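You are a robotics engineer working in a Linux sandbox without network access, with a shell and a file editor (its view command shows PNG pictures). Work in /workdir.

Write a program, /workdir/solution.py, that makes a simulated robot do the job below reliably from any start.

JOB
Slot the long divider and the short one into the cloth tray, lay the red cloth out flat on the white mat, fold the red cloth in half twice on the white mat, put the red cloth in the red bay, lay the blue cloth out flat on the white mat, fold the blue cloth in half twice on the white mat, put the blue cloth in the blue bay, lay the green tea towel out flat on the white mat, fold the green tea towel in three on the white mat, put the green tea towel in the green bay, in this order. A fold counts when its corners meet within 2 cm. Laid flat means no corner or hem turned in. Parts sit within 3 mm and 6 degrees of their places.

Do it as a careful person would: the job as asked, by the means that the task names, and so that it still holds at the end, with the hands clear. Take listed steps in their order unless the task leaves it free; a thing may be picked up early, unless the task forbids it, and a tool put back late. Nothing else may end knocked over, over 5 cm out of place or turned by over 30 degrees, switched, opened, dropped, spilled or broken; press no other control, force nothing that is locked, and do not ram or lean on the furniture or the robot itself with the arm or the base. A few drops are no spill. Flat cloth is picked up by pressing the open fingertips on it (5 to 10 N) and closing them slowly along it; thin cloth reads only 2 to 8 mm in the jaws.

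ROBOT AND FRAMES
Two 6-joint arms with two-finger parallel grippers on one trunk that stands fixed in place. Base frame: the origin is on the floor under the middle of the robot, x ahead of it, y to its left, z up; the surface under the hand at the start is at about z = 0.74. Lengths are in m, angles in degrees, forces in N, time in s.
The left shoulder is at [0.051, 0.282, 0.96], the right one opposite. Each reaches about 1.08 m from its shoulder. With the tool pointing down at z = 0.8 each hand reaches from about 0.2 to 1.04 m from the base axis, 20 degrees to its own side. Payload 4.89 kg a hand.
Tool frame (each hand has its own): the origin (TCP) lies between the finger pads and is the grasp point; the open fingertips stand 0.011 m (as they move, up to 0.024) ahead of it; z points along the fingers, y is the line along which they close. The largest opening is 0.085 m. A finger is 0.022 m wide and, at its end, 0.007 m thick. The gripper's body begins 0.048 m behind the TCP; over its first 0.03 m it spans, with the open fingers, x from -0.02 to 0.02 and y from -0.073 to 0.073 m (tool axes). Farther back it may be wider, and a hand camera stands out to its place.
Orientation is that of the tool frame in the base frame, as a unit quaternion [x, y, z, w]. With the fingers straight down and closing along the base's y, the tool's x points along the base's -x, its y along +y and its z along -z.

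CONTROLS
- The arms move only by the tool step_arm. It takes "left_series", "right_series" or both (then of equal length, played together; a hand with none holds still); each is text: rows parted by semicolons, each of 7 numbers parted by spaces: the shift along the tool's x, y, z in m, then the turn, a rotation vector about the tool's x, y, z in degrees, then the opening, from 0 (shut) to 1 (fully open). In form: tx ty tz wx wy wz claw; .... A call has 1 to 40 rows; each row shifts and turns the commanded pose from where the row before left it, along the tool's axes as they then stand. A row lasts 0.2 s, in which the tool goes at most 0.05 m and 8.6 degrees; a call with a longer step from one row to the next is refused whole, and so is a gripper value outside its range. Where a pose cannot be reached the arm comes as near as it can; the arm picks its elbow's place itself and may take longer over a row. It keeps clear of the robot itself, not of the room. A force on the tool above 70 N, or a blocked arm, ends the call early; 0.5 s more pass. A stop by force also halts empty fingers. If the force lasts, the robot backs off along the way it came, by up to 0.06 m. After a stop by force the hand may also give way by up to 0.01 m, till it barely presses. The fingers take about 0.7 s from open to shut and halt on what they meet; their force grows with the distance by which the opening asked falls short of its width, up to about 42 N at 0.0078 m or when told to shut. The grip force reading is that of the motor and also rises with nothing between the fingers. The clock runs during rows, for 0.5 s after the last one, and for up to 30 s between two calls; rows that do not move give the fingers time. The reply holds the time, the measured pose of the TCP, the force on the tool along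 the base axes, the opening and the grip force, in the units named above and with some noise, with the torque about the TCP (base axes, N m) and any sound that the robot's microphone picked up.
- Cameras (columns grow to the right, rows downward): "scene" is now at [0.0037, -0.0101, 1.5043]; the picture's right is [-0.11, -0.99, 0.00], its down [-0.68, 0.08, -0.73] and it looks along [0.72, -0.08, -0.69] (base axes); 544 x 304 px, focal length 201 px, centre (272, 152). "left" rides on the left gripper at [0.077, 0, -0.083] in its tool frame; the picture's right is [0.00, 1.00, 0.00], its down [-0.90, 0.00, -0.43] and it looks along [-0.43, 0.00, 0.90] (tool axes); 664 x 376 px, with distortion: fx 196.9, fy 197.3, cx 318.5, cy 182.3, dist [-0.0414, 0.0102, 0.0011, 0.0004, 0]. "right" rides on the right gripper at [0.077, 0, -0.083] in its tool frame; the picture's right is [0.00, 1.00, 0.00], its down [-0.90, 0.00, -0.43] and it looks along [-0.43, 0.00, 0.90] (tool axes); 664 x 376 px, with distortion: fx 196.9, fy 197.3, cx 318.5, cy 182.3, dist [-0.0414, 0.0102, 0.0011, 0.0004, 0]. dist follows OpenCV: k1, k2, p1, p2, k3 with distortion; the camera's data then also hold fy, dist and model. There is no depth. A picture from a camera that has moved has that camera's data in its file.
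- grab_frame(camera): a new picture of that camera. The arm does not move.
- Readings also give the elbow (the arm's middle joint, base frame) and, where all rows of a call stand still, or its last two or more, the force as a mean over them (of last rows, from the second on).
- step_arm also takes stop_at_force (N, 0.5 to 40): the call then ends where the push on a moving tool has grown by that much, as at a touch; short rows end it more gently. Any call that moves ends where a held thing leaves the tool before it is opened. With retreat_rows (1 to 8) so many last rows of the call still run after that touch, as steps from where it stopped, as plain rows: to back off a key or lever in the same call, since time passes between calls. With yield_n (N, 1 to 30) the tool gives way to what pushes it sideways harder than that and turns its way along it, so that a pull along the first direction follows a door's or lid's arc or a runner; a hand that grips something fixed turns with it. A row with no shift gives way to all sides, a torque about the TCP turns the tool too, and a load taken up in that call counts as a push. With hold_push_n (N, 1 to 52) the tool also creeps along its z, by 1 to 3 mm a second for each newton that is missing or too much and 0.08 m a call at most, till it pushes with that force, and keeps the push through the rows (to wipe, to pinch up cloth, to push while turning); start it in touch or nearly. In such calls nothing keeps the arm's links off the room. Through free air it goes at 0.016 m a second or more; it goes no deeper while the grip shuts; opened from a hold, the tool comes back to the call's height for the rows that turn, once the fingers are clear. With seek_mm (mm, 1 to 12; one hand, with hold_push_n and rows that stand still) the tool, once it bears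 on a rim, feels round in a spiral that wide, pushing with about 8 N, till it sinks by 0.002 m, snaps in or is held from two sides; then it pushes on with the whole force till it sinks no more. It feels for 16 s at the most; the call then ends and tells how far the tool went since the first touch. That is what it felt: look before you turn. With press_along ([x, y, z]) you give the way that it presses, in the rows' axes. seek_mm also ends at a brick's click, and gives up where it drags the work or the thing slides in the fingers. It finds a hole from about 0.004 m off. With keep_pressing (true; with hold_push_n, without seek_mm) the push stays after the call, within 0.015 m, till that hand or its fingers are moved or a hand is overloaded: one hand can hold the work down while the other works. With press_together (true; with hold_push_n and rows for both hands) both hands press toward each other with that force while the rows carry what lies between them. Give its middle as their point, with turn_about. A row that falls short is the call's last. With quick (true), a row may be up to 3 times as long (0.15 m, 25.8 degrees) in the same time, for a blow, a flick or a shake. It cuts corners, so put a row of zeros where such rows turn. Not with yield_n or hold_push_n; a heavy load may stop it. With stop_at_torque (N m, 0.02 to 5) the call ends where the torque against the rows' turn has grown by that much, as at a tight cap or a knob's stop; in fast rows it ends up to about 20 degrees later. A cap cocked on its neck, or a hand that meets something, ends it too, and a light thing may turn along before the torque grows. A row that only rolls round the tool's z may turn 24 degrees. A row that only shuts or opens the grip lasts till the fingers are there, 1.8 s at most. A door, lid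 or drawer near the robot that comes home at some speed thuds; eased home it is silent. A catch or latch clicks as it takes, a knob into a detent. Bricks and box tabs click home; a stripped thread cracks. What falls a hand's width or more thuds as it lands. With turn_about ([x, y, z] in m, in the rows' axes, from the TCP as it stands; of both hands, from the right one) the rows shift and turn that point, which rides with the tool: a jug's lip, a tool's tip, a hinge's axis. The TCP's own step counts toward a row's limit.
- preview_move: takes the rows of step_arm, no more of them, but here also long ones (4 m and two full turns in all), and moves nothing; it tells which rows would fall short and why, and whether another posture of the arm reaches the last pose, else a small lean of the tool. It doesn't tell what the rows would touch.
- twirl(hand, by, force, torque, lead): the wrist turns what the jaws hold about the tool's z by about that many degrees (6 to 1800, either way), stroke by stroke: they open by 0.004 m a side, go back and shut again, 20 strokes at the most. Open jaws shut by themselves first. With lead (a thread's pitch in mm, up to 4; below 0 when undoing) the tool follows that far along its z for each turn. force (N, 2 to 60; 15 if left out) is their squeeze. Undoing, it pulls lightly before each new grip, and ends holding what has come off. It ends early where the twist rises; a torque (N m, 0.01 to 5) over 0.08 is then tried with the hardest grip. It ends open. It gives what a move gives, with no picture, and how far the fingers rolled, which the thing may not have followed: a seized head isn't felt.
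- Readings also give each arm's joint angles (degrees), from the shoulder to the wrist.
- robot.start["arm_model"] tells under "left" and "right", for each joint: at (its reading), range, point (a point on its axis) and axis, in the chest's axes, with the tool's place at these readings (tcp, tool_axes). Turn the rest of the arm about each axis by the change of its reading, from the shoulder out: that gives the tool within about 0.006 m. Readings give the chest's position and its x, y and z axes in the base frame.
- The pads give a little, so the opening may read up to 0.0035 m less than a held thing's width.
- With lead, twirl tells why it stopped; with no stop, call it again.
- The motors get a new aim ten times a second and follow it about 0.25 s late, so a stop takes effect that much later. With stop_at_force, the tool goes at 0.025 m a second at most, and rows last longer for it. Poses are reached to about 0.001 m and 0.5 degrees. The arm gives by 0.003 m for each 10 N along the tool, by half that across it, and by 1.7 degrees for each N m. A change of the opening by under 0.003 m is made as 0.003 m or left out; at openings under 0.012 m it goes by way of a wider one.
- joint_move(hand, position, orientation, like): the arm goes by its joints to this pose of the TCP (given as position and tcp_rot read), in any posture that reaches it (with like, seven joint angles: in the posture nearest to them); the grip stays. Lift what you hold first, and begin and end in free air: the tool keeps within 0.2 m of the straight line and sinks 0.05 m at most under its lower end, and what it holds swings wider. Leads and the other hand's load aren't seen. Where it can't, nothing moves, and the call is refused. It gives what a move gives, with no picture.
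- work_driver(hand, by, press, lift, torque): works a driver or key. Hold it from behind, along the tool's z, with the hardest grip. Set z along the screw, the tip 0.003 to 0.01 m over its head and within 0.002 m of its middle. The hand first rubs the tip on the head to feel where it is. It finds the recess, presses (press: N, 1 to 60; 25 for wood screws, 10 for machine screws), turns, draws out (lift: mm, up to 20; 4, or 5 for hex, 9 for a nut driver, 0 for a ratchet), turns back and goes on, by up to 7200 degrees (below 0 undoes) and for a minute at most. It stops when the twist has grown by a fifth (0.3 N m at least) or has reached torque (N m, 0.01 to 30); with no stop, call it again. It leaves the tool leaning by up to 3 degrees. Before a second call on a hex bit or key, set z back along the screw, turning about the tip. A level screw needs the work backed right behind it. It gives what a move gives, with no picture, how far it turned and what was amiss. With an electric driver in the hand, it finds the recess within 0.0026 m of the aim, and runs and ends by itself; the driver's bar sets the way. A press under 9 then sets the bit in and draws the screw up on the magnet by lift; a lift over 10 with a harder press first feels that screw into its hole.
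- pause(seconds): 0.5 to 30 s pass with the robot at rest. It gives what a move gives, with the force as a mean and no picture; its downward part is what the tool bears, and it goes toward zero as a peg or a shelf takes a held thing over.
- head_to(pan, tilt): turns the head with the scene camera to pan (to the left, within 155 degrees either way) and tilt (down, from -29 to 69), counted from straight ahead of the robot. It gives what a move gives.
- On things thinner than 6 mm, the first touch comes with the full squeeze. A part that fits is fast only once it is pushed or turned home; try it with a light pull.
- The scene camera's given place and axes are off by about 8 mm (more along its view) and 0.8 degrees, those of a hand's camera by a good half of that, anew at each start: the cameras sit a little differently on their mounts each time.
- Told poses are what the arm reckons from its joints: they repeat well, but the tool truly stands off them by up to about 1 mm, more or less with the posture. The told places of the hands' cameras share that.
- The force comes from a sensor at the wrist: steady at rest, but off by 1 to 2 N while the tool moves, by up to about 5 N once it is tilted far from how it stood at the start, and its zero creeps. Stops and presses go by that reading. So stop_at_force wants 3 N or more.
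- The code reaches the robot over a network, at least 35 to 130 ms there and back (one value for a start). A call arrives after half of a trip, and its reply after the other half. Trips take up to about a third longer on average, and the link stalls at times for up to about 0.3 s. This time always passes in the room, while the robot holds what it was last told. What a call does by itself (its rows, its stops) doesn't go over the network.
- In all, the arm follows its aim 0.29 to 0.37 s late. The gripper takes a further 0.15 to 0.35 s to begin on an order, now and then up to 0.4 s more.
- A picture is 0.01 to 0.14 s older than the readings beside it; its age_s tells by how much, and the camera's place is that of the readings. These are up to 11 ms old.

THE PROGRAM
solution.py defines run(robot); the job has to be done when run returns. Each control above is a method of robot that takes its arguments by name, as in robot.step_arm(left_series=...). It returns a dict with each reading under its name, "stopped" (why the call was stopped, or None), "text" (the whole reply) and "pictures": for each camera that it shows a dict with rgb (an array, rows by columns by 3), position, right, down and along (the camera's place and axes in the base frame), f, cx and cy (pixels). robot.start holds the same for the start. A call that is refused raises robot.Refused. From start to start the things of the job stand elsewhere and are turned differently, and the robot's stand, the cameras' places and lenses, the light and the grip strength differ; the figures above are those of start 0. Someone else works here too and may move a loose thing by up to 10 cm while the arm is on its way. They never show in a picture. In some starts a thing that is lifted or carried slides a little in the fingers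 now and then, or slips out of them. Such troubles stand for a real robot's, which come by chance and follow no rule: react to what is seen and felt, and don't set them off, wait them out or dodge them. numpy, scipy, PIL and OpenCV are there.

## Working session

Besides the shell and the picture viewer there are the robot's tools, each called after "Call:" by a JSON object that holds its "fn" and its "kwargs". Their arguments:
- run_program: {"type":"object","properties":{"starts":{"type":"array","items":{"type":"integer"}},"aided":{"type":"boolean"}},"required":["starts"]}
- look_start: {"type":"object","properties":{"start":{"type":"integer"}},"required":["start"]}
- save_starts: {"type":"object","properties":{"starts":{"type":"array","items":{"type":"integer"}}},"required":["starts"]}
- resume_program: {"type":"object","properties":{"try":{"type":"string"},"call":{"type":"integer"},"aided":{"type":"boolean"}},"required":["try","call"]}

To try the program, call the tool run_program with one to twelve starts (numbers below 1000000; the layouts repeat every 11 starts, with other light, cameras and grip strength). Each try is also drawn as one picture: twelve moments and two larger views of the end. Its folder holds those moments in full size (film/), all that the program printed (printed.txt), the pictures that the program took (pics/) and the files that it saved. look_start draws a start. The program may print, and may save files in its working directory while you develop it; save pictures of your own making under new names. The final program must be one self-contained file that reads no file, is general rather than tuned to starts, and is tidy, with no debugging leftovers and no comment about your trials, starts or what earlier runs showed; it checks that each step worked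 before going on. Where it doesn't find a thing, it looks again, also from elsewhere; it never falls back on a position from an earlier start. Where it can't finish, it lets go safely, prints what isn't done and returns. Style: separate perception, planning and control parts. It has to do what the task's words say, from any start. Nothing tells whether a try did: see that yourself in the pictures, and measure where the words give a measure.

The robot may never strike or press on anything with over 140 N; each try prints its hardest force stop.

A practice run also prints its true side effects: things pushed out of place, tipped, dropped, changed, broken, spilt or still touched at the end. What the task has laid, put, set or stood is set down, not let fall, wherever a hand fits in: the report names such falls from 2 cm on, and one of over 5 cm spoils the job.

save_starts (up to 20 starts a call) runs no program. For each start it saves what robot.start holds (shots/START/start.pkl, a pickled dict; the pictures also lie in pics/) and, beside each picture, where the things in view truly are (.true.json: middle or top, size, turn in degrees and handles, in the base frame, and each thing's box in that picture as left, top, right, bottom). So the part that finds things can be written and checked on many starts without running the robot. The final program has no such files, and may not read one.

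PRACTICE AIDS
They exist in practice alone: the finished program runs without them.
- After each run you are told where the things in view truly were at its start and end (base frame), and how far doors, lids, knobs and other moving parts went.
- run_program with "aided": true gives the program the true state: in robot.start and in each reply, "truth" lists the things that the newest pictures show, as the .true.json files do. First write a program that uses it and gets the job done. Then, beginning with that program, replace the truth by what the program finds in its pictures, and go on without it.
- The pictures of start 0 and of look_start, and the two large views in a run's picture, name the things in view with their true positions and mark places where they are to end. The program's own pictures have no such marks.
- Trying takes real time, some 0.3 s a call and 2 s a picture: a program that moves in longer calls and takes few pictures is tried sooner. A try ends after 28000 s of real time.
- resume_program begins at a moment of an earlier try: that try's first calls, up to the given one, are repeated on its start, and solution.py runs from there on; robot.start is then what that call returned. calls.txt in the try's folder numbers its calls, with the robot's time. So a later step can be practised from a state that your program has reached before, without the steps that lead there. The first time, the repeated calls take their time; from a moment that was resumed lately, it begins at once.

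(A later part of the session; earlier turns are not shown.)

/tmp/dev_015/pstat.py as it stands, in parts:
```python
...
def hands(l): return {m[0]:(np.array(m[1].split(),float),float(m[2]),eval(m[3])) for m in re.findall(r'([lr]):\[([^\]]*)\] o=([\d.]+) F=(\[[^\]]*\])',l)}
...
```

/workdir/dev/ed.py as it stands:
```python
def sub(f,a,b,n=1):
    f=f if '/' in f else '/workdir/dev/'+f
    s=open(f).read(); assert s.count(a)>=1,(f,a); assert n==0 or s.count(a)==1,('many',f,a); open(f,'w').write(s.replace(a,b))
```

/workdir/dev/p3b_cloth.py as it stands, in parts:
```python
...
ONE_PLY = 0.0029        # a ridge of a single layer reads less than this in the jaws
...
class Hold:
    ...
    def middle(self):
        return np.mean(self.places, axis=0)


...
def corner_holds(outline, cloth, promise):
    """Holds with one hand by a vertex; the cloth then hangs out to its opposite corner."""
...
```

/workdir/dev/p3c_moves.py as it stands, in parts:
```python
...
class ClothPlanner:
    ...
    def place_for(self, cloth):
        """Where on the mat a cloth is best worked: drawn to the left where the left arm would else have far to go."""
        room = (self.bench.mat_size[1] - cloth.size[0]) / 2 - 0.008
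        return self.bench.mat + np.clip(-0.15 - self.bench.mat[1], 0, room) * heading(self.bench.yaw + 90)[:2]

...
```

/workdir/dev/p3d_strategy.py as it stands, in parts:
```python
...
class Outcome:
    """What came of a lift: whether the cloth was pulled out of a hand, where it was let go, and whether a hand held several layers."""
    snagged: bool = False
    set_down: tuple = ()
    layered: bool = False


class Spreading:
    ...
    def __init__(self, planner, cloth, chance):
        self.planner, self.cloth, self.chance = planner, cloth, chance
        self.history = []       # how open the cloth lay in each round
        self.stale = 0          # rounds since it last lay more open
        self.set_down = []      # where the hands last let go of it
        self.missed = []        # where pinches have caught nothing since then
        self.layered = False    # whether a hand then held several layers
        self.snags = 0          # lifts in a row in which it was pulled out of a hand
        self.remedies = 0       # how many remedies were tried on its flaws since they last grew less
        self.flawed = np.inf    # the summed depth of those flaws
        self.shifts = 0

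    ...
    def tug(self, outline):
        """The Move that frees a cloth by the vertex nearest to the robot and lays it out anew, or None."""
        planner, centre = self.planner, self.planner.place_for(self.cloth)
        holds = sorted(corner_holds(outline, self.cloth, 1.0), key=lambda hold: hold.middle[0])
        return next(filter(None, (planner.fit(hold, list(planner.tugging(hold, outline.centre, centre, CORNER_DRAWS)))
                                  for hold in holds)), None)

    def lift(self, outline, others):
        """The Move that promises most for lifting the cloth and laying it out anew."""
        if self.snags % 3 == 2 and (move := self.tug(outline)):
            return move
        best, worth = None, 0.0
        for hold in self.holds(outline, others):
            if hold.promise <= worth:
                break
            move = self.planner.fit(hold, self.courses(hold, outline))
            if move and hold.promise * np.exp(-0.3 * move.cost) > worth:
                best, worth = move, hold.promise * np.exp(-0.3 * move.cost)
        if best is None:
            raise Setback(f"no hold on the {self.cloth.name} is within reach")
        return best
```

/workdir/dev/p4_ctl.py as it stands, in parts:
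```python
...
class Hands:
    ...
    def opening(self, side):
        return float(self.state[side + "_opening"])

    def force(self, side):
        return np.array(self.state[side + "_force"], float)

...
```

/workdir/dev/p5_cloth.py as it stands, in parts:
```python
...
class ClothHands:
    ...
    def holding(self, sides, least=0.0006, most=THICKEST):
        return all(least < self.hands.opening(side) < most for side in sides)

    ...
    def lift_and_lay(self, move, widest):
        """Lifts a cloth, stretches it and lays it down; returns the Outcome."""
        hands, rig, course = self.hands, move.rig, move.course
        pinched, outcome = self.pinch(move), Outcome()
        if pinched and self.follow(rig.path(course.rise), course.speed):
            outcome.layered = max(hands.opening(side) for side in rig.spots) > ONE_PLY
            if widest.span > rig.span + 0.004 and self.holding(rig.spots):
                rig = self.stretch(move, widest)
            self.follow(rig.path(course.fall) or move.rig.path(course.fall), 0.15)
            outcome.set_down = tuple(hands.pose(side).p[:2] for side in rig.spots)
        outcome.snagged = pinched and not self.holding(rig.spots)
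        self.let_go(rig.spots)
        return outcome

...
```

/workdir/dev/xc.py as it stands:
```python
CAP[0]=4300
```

Call:
{"fn": "resume_program", "kwargs": {"try": "048_start25", "call": 276, "aided": true}}

```text
start 25: the program ran to its end; ended at 832 s after 81 calls; force stops 0; side effects: none; picture: runs/051_start25/film.png
truly, at the start (base frame, m): long divider middle [1.009, 0.194, 0.771], turned -65.0 degrees; short divider middle [0.969, 0.175, 0.771], turned -65.0 degrees; red cloth middle [0.712, 0.169, 0.758], its own corners [[0.68, 0.255, 0.741], [0.686, 0.144, 0.749], [0.688, 0.086, 0.743], [0.794, 0.113, 0.741]], 29% lying open; white mat top [0.74, -0.08, 0.742], turned -90.0 degrees; red bay top [0.692, -0.37, 0.744], turned -90.0 degrees; blue cloth middle [0.818, 0.21, 0.755], its own corners [[0.849, 0.194, 0.741], [0.799, 0.12, 0.764], [0.832, 0.149, 0.747], [0.861, 0.31, 0.741]], 31% lying open; blue bay top [0.692, -0.53, 0.744], turned -90.0 degrees; green tea towel middle [0.708, 0.374, 0.757], its own corners [[0.766, 0.448, 0.751], [0.744, 0.371, 0.741], [0.687, 0.29, 0.745], [0.659, 0.414, 0.741]], 21% lying open; green bay top [0.851, -0.45, 0.744], turned -90.0 degrees; cloth tray middle [0.77, -0.45, 0.757], turned -90.0 degrees; red tape gun middle [0.764, 0.554, 0.769], turned 10.0 degrees; divider stand middle [0.989, 0.185, 0.751], turned -65.0 degrees
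truly, at the end (base frame, m): long divider middle [1.009, 0.194, 0.771], turned -65.0 degrees; short divider middle [0.969, 0.175, 0.771], turned -65.0 degrees; red cloth middle [0.696, -0.365, 0.751], its own corners [[0.632, -0.306, 0.748], [0.645, -0.315, 0.747], [0.64, -0.308, 0.746], [0.631, -0.307, 0.749]], 26% lying open; white mat top [0.74, -0.08, 0.742], turned -90.0 degrees; red bay top [0.692, -0.37, 0.744], turned -90.0 degrees; blue cloth middle [0.728, -0.116, 0.756], its own corners [[0.75, -0.151, 0.775], [0.718, -0.081, 0.767], [0.701, 0.023, 0.748], [0.746, -0.082, 0.744]], 31% lying open; blue bay top [0.692, -0.53, 0.744], turned -90.0 degrees; green tea towel middle [0.708, 0.374, 0.757], its own corners [[0.766, 0.448, 0.751], [0.744, 0.371, 0.741], [0.687, 0.29, 0.745], [0.659, 0.414, 0.741]], 21% lying open; green bay top [0.851, -0.45, 0.744], turned -90.0 degrees; cloth tray middle [0.77, -0.45, 0.757], turned -90.0 degrees; divider stand middle [0.989, 0.185, 0.751], turned -65.0 degrees
```

```bash
cd /workdir; grep -vE "grab_frame" runs/051_start25/log.txt | cut -c1-220 | tail -90
```

```text
  PLAN lift c 0.84 d-90 s76 cost 0.26 span 0 pitch [0] {} stale 2 [] 0.1s
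[22] step_arm  3s t=681.6 l:[0.481 0.36  1.019] o=0.0852 F=[1.0, 0.3, 0.2]  
[23] step_arm  5s t=685.0 r:[ 0.639 -0.132  0.777] o=0.038 F=[0.2, -0.1, 0.2]  
[24] step_arm  5s t=686.7 r:[ 0.639 -0.132  0.768] o=0.038 F=[-0.2, -1.1, 7.2]  
[25] step_arm  10s t=689.5 r:[ 0.639 -0.132  0.769] o=0.0076 F=[0.0, -1.0, 3.7]  
    pinch corner {'r': 7.6} 
[26] step_arm  8s t=691.6 r:[ 0.534 -0.132  0.773] o=0.0 F=[1.1, -0.5, -0.2] stopped in row 8 (right hand): the held thing left the tool; the commanded pose is now the measured one 
    LOST {'r': 0.0}
[27] step_arm  1s t=693.8 r:[ 0.534 -0.132  0.833] o=0.0512 F=[0.3, 0.4, 0.0]  
[28] step_arm  2s t=696.9 l:[0.699 0.016 1.032] o=0.0852 F=[0.4, 0.4, 0.5] r:[ 0.698 -0.254  1.032] o=0.0852 F=[-0.4, 0.3, 0.1]  
  VIEW blue 0.37 0.35 at [-88, -42] box [243, 159] n 136 -86 true [86, 177, 196, 140] z [1, 35, 1, 8] top 44 T137
  PLAN lift hdeep 0.36 d180 s-54 cost 1.3 span 153 pitch [10, 10] {} stale 3 [] 0.2s
[31] step_arm  4s t=700.9 l:[ 0.59  -0.112  0.778] o=0.0472 F=[0.3, 0.5, 0.6] r:[ 0.709 -0.208  0.777] o=0.0472 F=[0.7, -0.4, -0.1]  GAP 0.033 (19, 16)
[32] step_arm  4s t=702.7 l:[ 0.591 -0.113  0.767] o=0.0476 F=[-0.5, 0.9, 6.6] r:[ 0.71  -0.208  0.766] o=0.0472 F=[0.1, -0.6, 2.7]  GAP 0.033 (19, 16)
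[33] step_arm  12s t=706.3 l:[ 0.59  -0.113  0.77 ] o=0.0032 F=[0.4, 0.0, 2.6] r:[ 0.71  -0.207  0.769] o=0.0036 F=[0.2, -0.6, 3.0]  GAP 0.033 (19, 16)
    pinch hem {'l': 3.2, 'r': 3.6} 
[34] step_arm  10s t=709.0 l:[ 0.593 -0.072  1.003] o=0.0 F=[0.4, 0.0, 0.2] r:[ 0.712 -0.171  1.003] o=0.0032 F=[-0.2, 0.1, -1.1] stopped in row 9 (left hand): the held thing left the tool; the commanded pose is now the 
[35] step_arm  2s t=710.0 l:[ 0.593 -0.074  1.004] o=0.0 F=[0.3, 0.1, 1.1] r:[ 0.712 -0.169  1.003] o=0.0032 F=[0.6, 0.1, -1.3]  GAP 0.033 (19, 16)
    LOST {'l': 0.0, 'r': 3.2}
[36] step_arm  11s t=713.8 l:[ 0.904 -0.004  0.975] o=0.0 F=[0.9, -0.1, 0.4] r:[ 0.898 -0.157  0.976] o=0.0 F=[0.1, -0.1, -0.5] stopped in row 15 (right hand): the held thing left the tool; the commanded pose is now the 
    LOST {'l': 0.0, 'r': 0.0}
[37] step_arm  1s t=716.0 l:[0.89  0.011 1.032] o=0.0512 F=[0.9, -0.7, -0.2] r:[ 0.894 -0.168  1.035] o=0.0516 F=[0.3, -0.6, -0.6]  
[38] step_arm  2s t=719.5 l:[0.741 0.056 1.032] o=0.0852 F=[0.7, -0.1, 0.0] r:[ 0.74  -0.215  1.032] o=0.0852 F=[0.8, -0.3, 0.4]  
  VIEW blue 0.31 0.29 at [5, 28] box [191, 163] n 101 -38 true [198, 227, 213, 203] z [3, 18, 12, 1] top 43 T187
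  PLAN lift c 1.48 d90 s-18 cost 0.53 span 0 pitch [0] {} stale 4 [] 0.1s
[41] step_arm  2s t=722.6 r:[ 0.48  -0.36   1.019] o=0.0852 F=[0.3, -0.6, 0.0]  
[42] step_arm  3s t=727.2 l:[0.734 0.048 0.778] o=0.0388 F=[0.3, -0.2, 0.2]  
[43] step_arm  3s t=728.9 l:[0.734 0.049 0.765] o=0.0388 F=[0.4, 0.2, 0.8]  
[44] step_arm  3s t=730.7 l:[0.734 0.049 0.764] o=0.0388 F=[0.4, 0.3, 2.2]  
[45] step_arm  7s t=733.4 l:[0.734 0.049 0.766] o=0.0032 F=[0.7, 0.0, 0.7]  
    pinch corner {'l': 3.2} 
[46] step_arm  13s t=736.6 l:[ 0.737 -0.052  1.09 ] o=0.0032 F=[-4.4, 2.4, -21.1]  
[47] step_arm  24s t=742.6 l:[0.748 0.055 0.783] o=0.0016 F=[0.3, -0.3, 0.2]  
[48] step_arm  5s t=744.9 l:[0.746 0.056 0.844] o=0.0516 F=[0.1, 0.3, -0.4]  
[49] step_arm  3s t=748.5 l:[0.741 0.056 1.032] o=0.0852 F=[0.3, -0.3, 0.0] r:[ 0.74  -0.216  1.031] o=0.0852 F=[0.0, -0.9, 0.3]  
  VIEW blue 0.34 0.32 at [22, 20] box [223, 143] n 128 75 true [113, 226, 178, 128] z [1, 9, 23, 2] top 35 T251
  PLAN lift htop 0.78 d0 s-30 cost 0.2 span 117 pitch [0, 10] {} stale 5 [] 0.3s
[52] step_arm  6s t=754.4 l:[0.742 0.031 0.78 ] o=0.0256 F=[0.2, 0.4, 0.9] r:[ 0.798 -0.072  0.778] o=0.0256 F=[-0.7, -0.6, 0.6]  GAP 0.033 (19, 19)
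[53] step_arm  5s t=756.2 l:[0.742 0.03  0.769] o=0.0256 F=[0.2, 0.5, 3.1] r:[ 0.798 -0.072  0.768] o=0.0256 F=[-0.6, -1.4, 5.4]  GAP 0.031 (19, 19)
[54] step_arm  14s t=759.8 l:[0.742 0.03  0.77 ] o=0.0036 F=[-0.3, 0.3, 4.5] r:[ 0.798 -0.073  0.769] o=0.0036 F=[-0.3, -1.3, 2.3]  GAP 0.031 (19, 19)
    pinch hem {'r': 3.6, 'l': 3.6} 
[55] step_arm  12s t=762.0 l:[0.728 0.01  0.999] o=0.0036 F=[0.8, -0.3, -2.2] r:[ 0.777 -0.093  0.982] o=0.002 F=[-11.6, -1.2, -30.1]  GAP 0.032 (19, 19)
[56] step_arm  4s t=763.2 l:[0.722 0.021 1.   ] o=0.0036 F=[0.7, -1.8, -2.2] r:[ 0.789 -0.103  1.003] o=0.0 F=[0.1, -0.9, -1.1] stopped in row 4 (right hand): the held thing left the tool; the commanded pose is now the m
    stretch [117, 137, 225] {'l': 3.6, 'r': 0.0}
[57] step_arm  24s t=769.9 l:[ 0.831 -0.011  0.778] o=0.0028 F=[-0.1, 0.2, 3.8] r:[ 0.828 -0.149  0.774] o=0.0 F=[-0.1, -0.9, 0.4]  
    LOST {'r': 0.0, 'l': 2.8}
[58] step_arm  5s t=772.1 l:[ 0.83  -0.     0.835] o=0.0508 F=[0.5, -0.1, 0.2] r:[ 0.828 -0.149  0.834] o=0.0512 F=[-0.3, -0.3, 0.1]  
[59] step_arm  2s t=775.7 l:[0.739 0.054 1.032] o=0.0852 F=[0.2, 0.2, -0.2] r:[ 0.74  -0.214  1.033] o=0.0852 F=[-0.3, -0.7, 0.1]  
  VIEW blue 0.29 0.27 at [0, 67] box [177, 174] n 134 -12 true [181, 161, 140, 166] z [2, 3, 6, 48] top 48 T326
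  PLAN lift c 2.83 d-90 s26 cost 0.04 span 0 pitch [0] {} stale 6 [] 0.1s
[62] step_arm  2s t=778.9 l:[0.48  0.359 1.019] o=0.0852 F=[0.6, -0.1, 0.0]  
[63] step_arm  5s t=782.9 r:[ 0.71  -0.088  0.777] o=0.038 F=[-0.6, -0.3, 0.7]  
[64] step_arm  5s t=784.6 r:[ 0.711 -0.087  0.767] o=0.0384 F=[-1.2, -1.5, 6.5]  
[65] step_arm  10s t=787.4 r:[ 0.711 -0.087  0.769] o=0.0084 F=[-2.2, -0.8, 5.9]  
    pinch corner {'r': 8.4} 
[66] step_arm  4s t=788.8 r:[ 0.714 -0.079  0.864] o=0.0 F=[1.0, -0.3, -0.2] stopped in row 4 (right hand): the held thing left the tool; the commanded pose is now the measured one 
    LOST {'r': 0.0}
[67] step_arm  2s t=791.1 r:[ 0.714 -0.079  0.923] o=0.0508 F=[0.6, 0.2, 0.0]  
[68] step_arm  2s t=793.9 l:[0.74  0.122 1.032] o=0.0852 F=[0.7, 0.4, 0.0] r:[ 0.74  -0.148  1.032] o=0.0852 F=[-0.2, -0.5, -0.1]  
  VIEW blue 0.29 0.26 at [5, 66] box [180, 179] n 145 80 true [182, 169, 145, 176] z [1, 3, 6, 46] top 46 T356
  TUG ((array([ 0.699, -0.068]),), ['right'], [[619, -68], [540, -68], [461, -68], [381, -68], [302, -68], [312, -66], [372, -59], [517, -41], [740, -14]])
  PLAN lift c 0.66 d-90 s76 cost 0.26 span 0 pitch [0] {} stale 7 [] 0.1s
[71] step_arm  2s t=796.8 l:[0.479 0.359 1.02 ] o=0.0852 F=[1.3, 0.1, 0.0]  
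[72] step_arm  4s t=800.1 r:[ 0.698 -0.068  0.777] o=0.0384 F=[0.0, -0.4, 0.1]  
[73] step_arm  5s t=801.9 r:[ 0.699 -0.068  0.768] o=0.0388 F=[-1.6, -1.4, 9.3]  
[74] step_arm  9s t=804.6 r:[ 0.699 -0.068  0.771] o=0.0072 F=[-0.6, -1.7, 3.7]  
    pinch corner {'r': 7.2} 
[75] step_arm  24s t=813.4 r:[ 0.431 -0.053  0.941] o=0.002 F=[0.8, -0.3, 0.0]  
[76] step_arm  14s t=818.8 r:[ 0.74  -0.015  1.1  ] o=0.002 F=[-0.3, -0.1, -0.4]  
[77] step_arm  20s t=825.3 r:[ 0.741 -0.221  0.774] o=0.002 F=[0.2, 0.1, -0.7]  
[78] step_arm  6s t=827.7 r:[ 0.741 -0.221  0.834] o=0.0512 F=[-0.1, -0.7, -0.9]  
[79] step_arm  3s t=831.8 l:[0.742 0.056 1.034] o=0.0852 F=[0.6, 0.7, -0.2] r:[ 0.74  -0.214  1.032] o=0.0852 F=[0.1, -0.1, -0.3]  
  VIEW blue 0.31 0.30 at [-11, -30] box [245, 101] n 77 -80 true [77, 107, 114, 76] z [33, 25, 6, 2] top 44 T445
Traceback (most recent call last):
  File "solution.py", line 3062, in run
    try: W.spread(C)
         ~~~~~~~~^^^
  File "solution.py", line 2927, in g
    r=f(self,*a,**k)
  File "solution.py", line 2694, in spread
    outline = self.find(cloth)
  File "solution.py", line 2928, in g
    if after: after(self,r,*a,**k)
              ~~~~~^^^^^^^^^^^^^^^
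  File "solution.py", line 2964, in _found
    if time.time()-_T0>CAP[0]: raise TimeUp
                               ^^^^^^^^^^^^
<run_path>.TimeUp

real 444.68157386779785
```

```bash
cd /workdir; cat > /tmp/e3.py <<'EOF'
exec(open('/workdir/dev/ed.py').read())
sub('p3d_strategy.py','''        if self.snags % 3 == 2 and (move := self.tug(outline)):''','''        if self.snags >= 2 and (move := self.tug(outline)):''')
sub('p3d_strategy.py','''        """The Move that frees a cloth by the vertex nearest to the robot and lays it out anew, or None."""
        planner, centre = self.planner, self.planner.place_for(self.cloth)
        holds = sorted(corner_holds(outline, self.cloth, 1.0), key=lambda hold: hold.middle[0])
''','''        """The Move that frees a cloth by a vertex near the robot and lays it out anew, or None."""
        planner, centre = self.planner, self.planner.place_for(self.cloth)
        holds = sorted(corner_holds(outline, self.cloth, 1.0), key=lambda hold: self.chance.normal(hold.middle[0], 0.01 * self.snags))
''')
sub('p3d_strategy.py','''        self.snags = 0          # lifts in a row in which it was pulled out of a hand''','''        self.snags = 0          # lifts in a row in which something held it back''')
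sub('p3d_strategy.py','''whether the cloth was pulled out of a hand, where''','''whether something held the cloth back, where''')
sub('p5_cloth.py','''            outcome.layered = max(hands.opening(side) for side in rig.spots) > ONE_PLY
''','''            outcome.snagged = min(hands.force(side)[2] for side in rig.spots) < -12
            outcome.layered = max(hands.opening(side) for side in rig.spots) > ONE_PLY
''')
sub('p5_cloth.py','''        outcome.snagged = pinched and not self.holding(rig.spots)''','''        outcome.snagged |= pinched and not self.holding(rig.spots)''')
EOF
python /tmp/e3.py; echo "CAP[0]=5100" > dev/xc.py; dev/build.sh dev/dbg.py dev/devlib.py dev/xc.py; cat dev/p6_job.py
```

```text
3060 solution.py


# ======================================================================================
# The job
# ======================================================================================

def run(robot):
    hands = Hands(robot)
    chest = np.array(robot.start["chest position"])
    mover = Mover(hands, Reach({side: ArmModel(robot.start["arm_model"][side], chest) for side in SIDES}))
    to_do = [f"slot in the {divider.name}" for divider in DIVIDERS]
    to_do += [f"lay out, fold and stow the {cloth.name}" for cloth in CLOTHS]
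    try:
        bench = survey(hands, mover)
        tray = Tray(mover, bench)
        dividers, cloths = DividerHandler(hands, mover, bench, tray), ClothHandler(hands, mover, bench, tray)
        for divider in DIVIDERS:
            dividers.slot(divider)
            to_do.pop(0)
        for cloth in CLOTHS:
            cloths.put_away(cloth)
            to_do.pop(0)
    except Setback as setback:
        print(f"Stopped because {setback}. Not done: {'; '.join(to_do)}.")
    try:
        mover.rest(*SIDES)
    except Setback as setback:
        print(f"The hands stay where they are because {setback}.")
```

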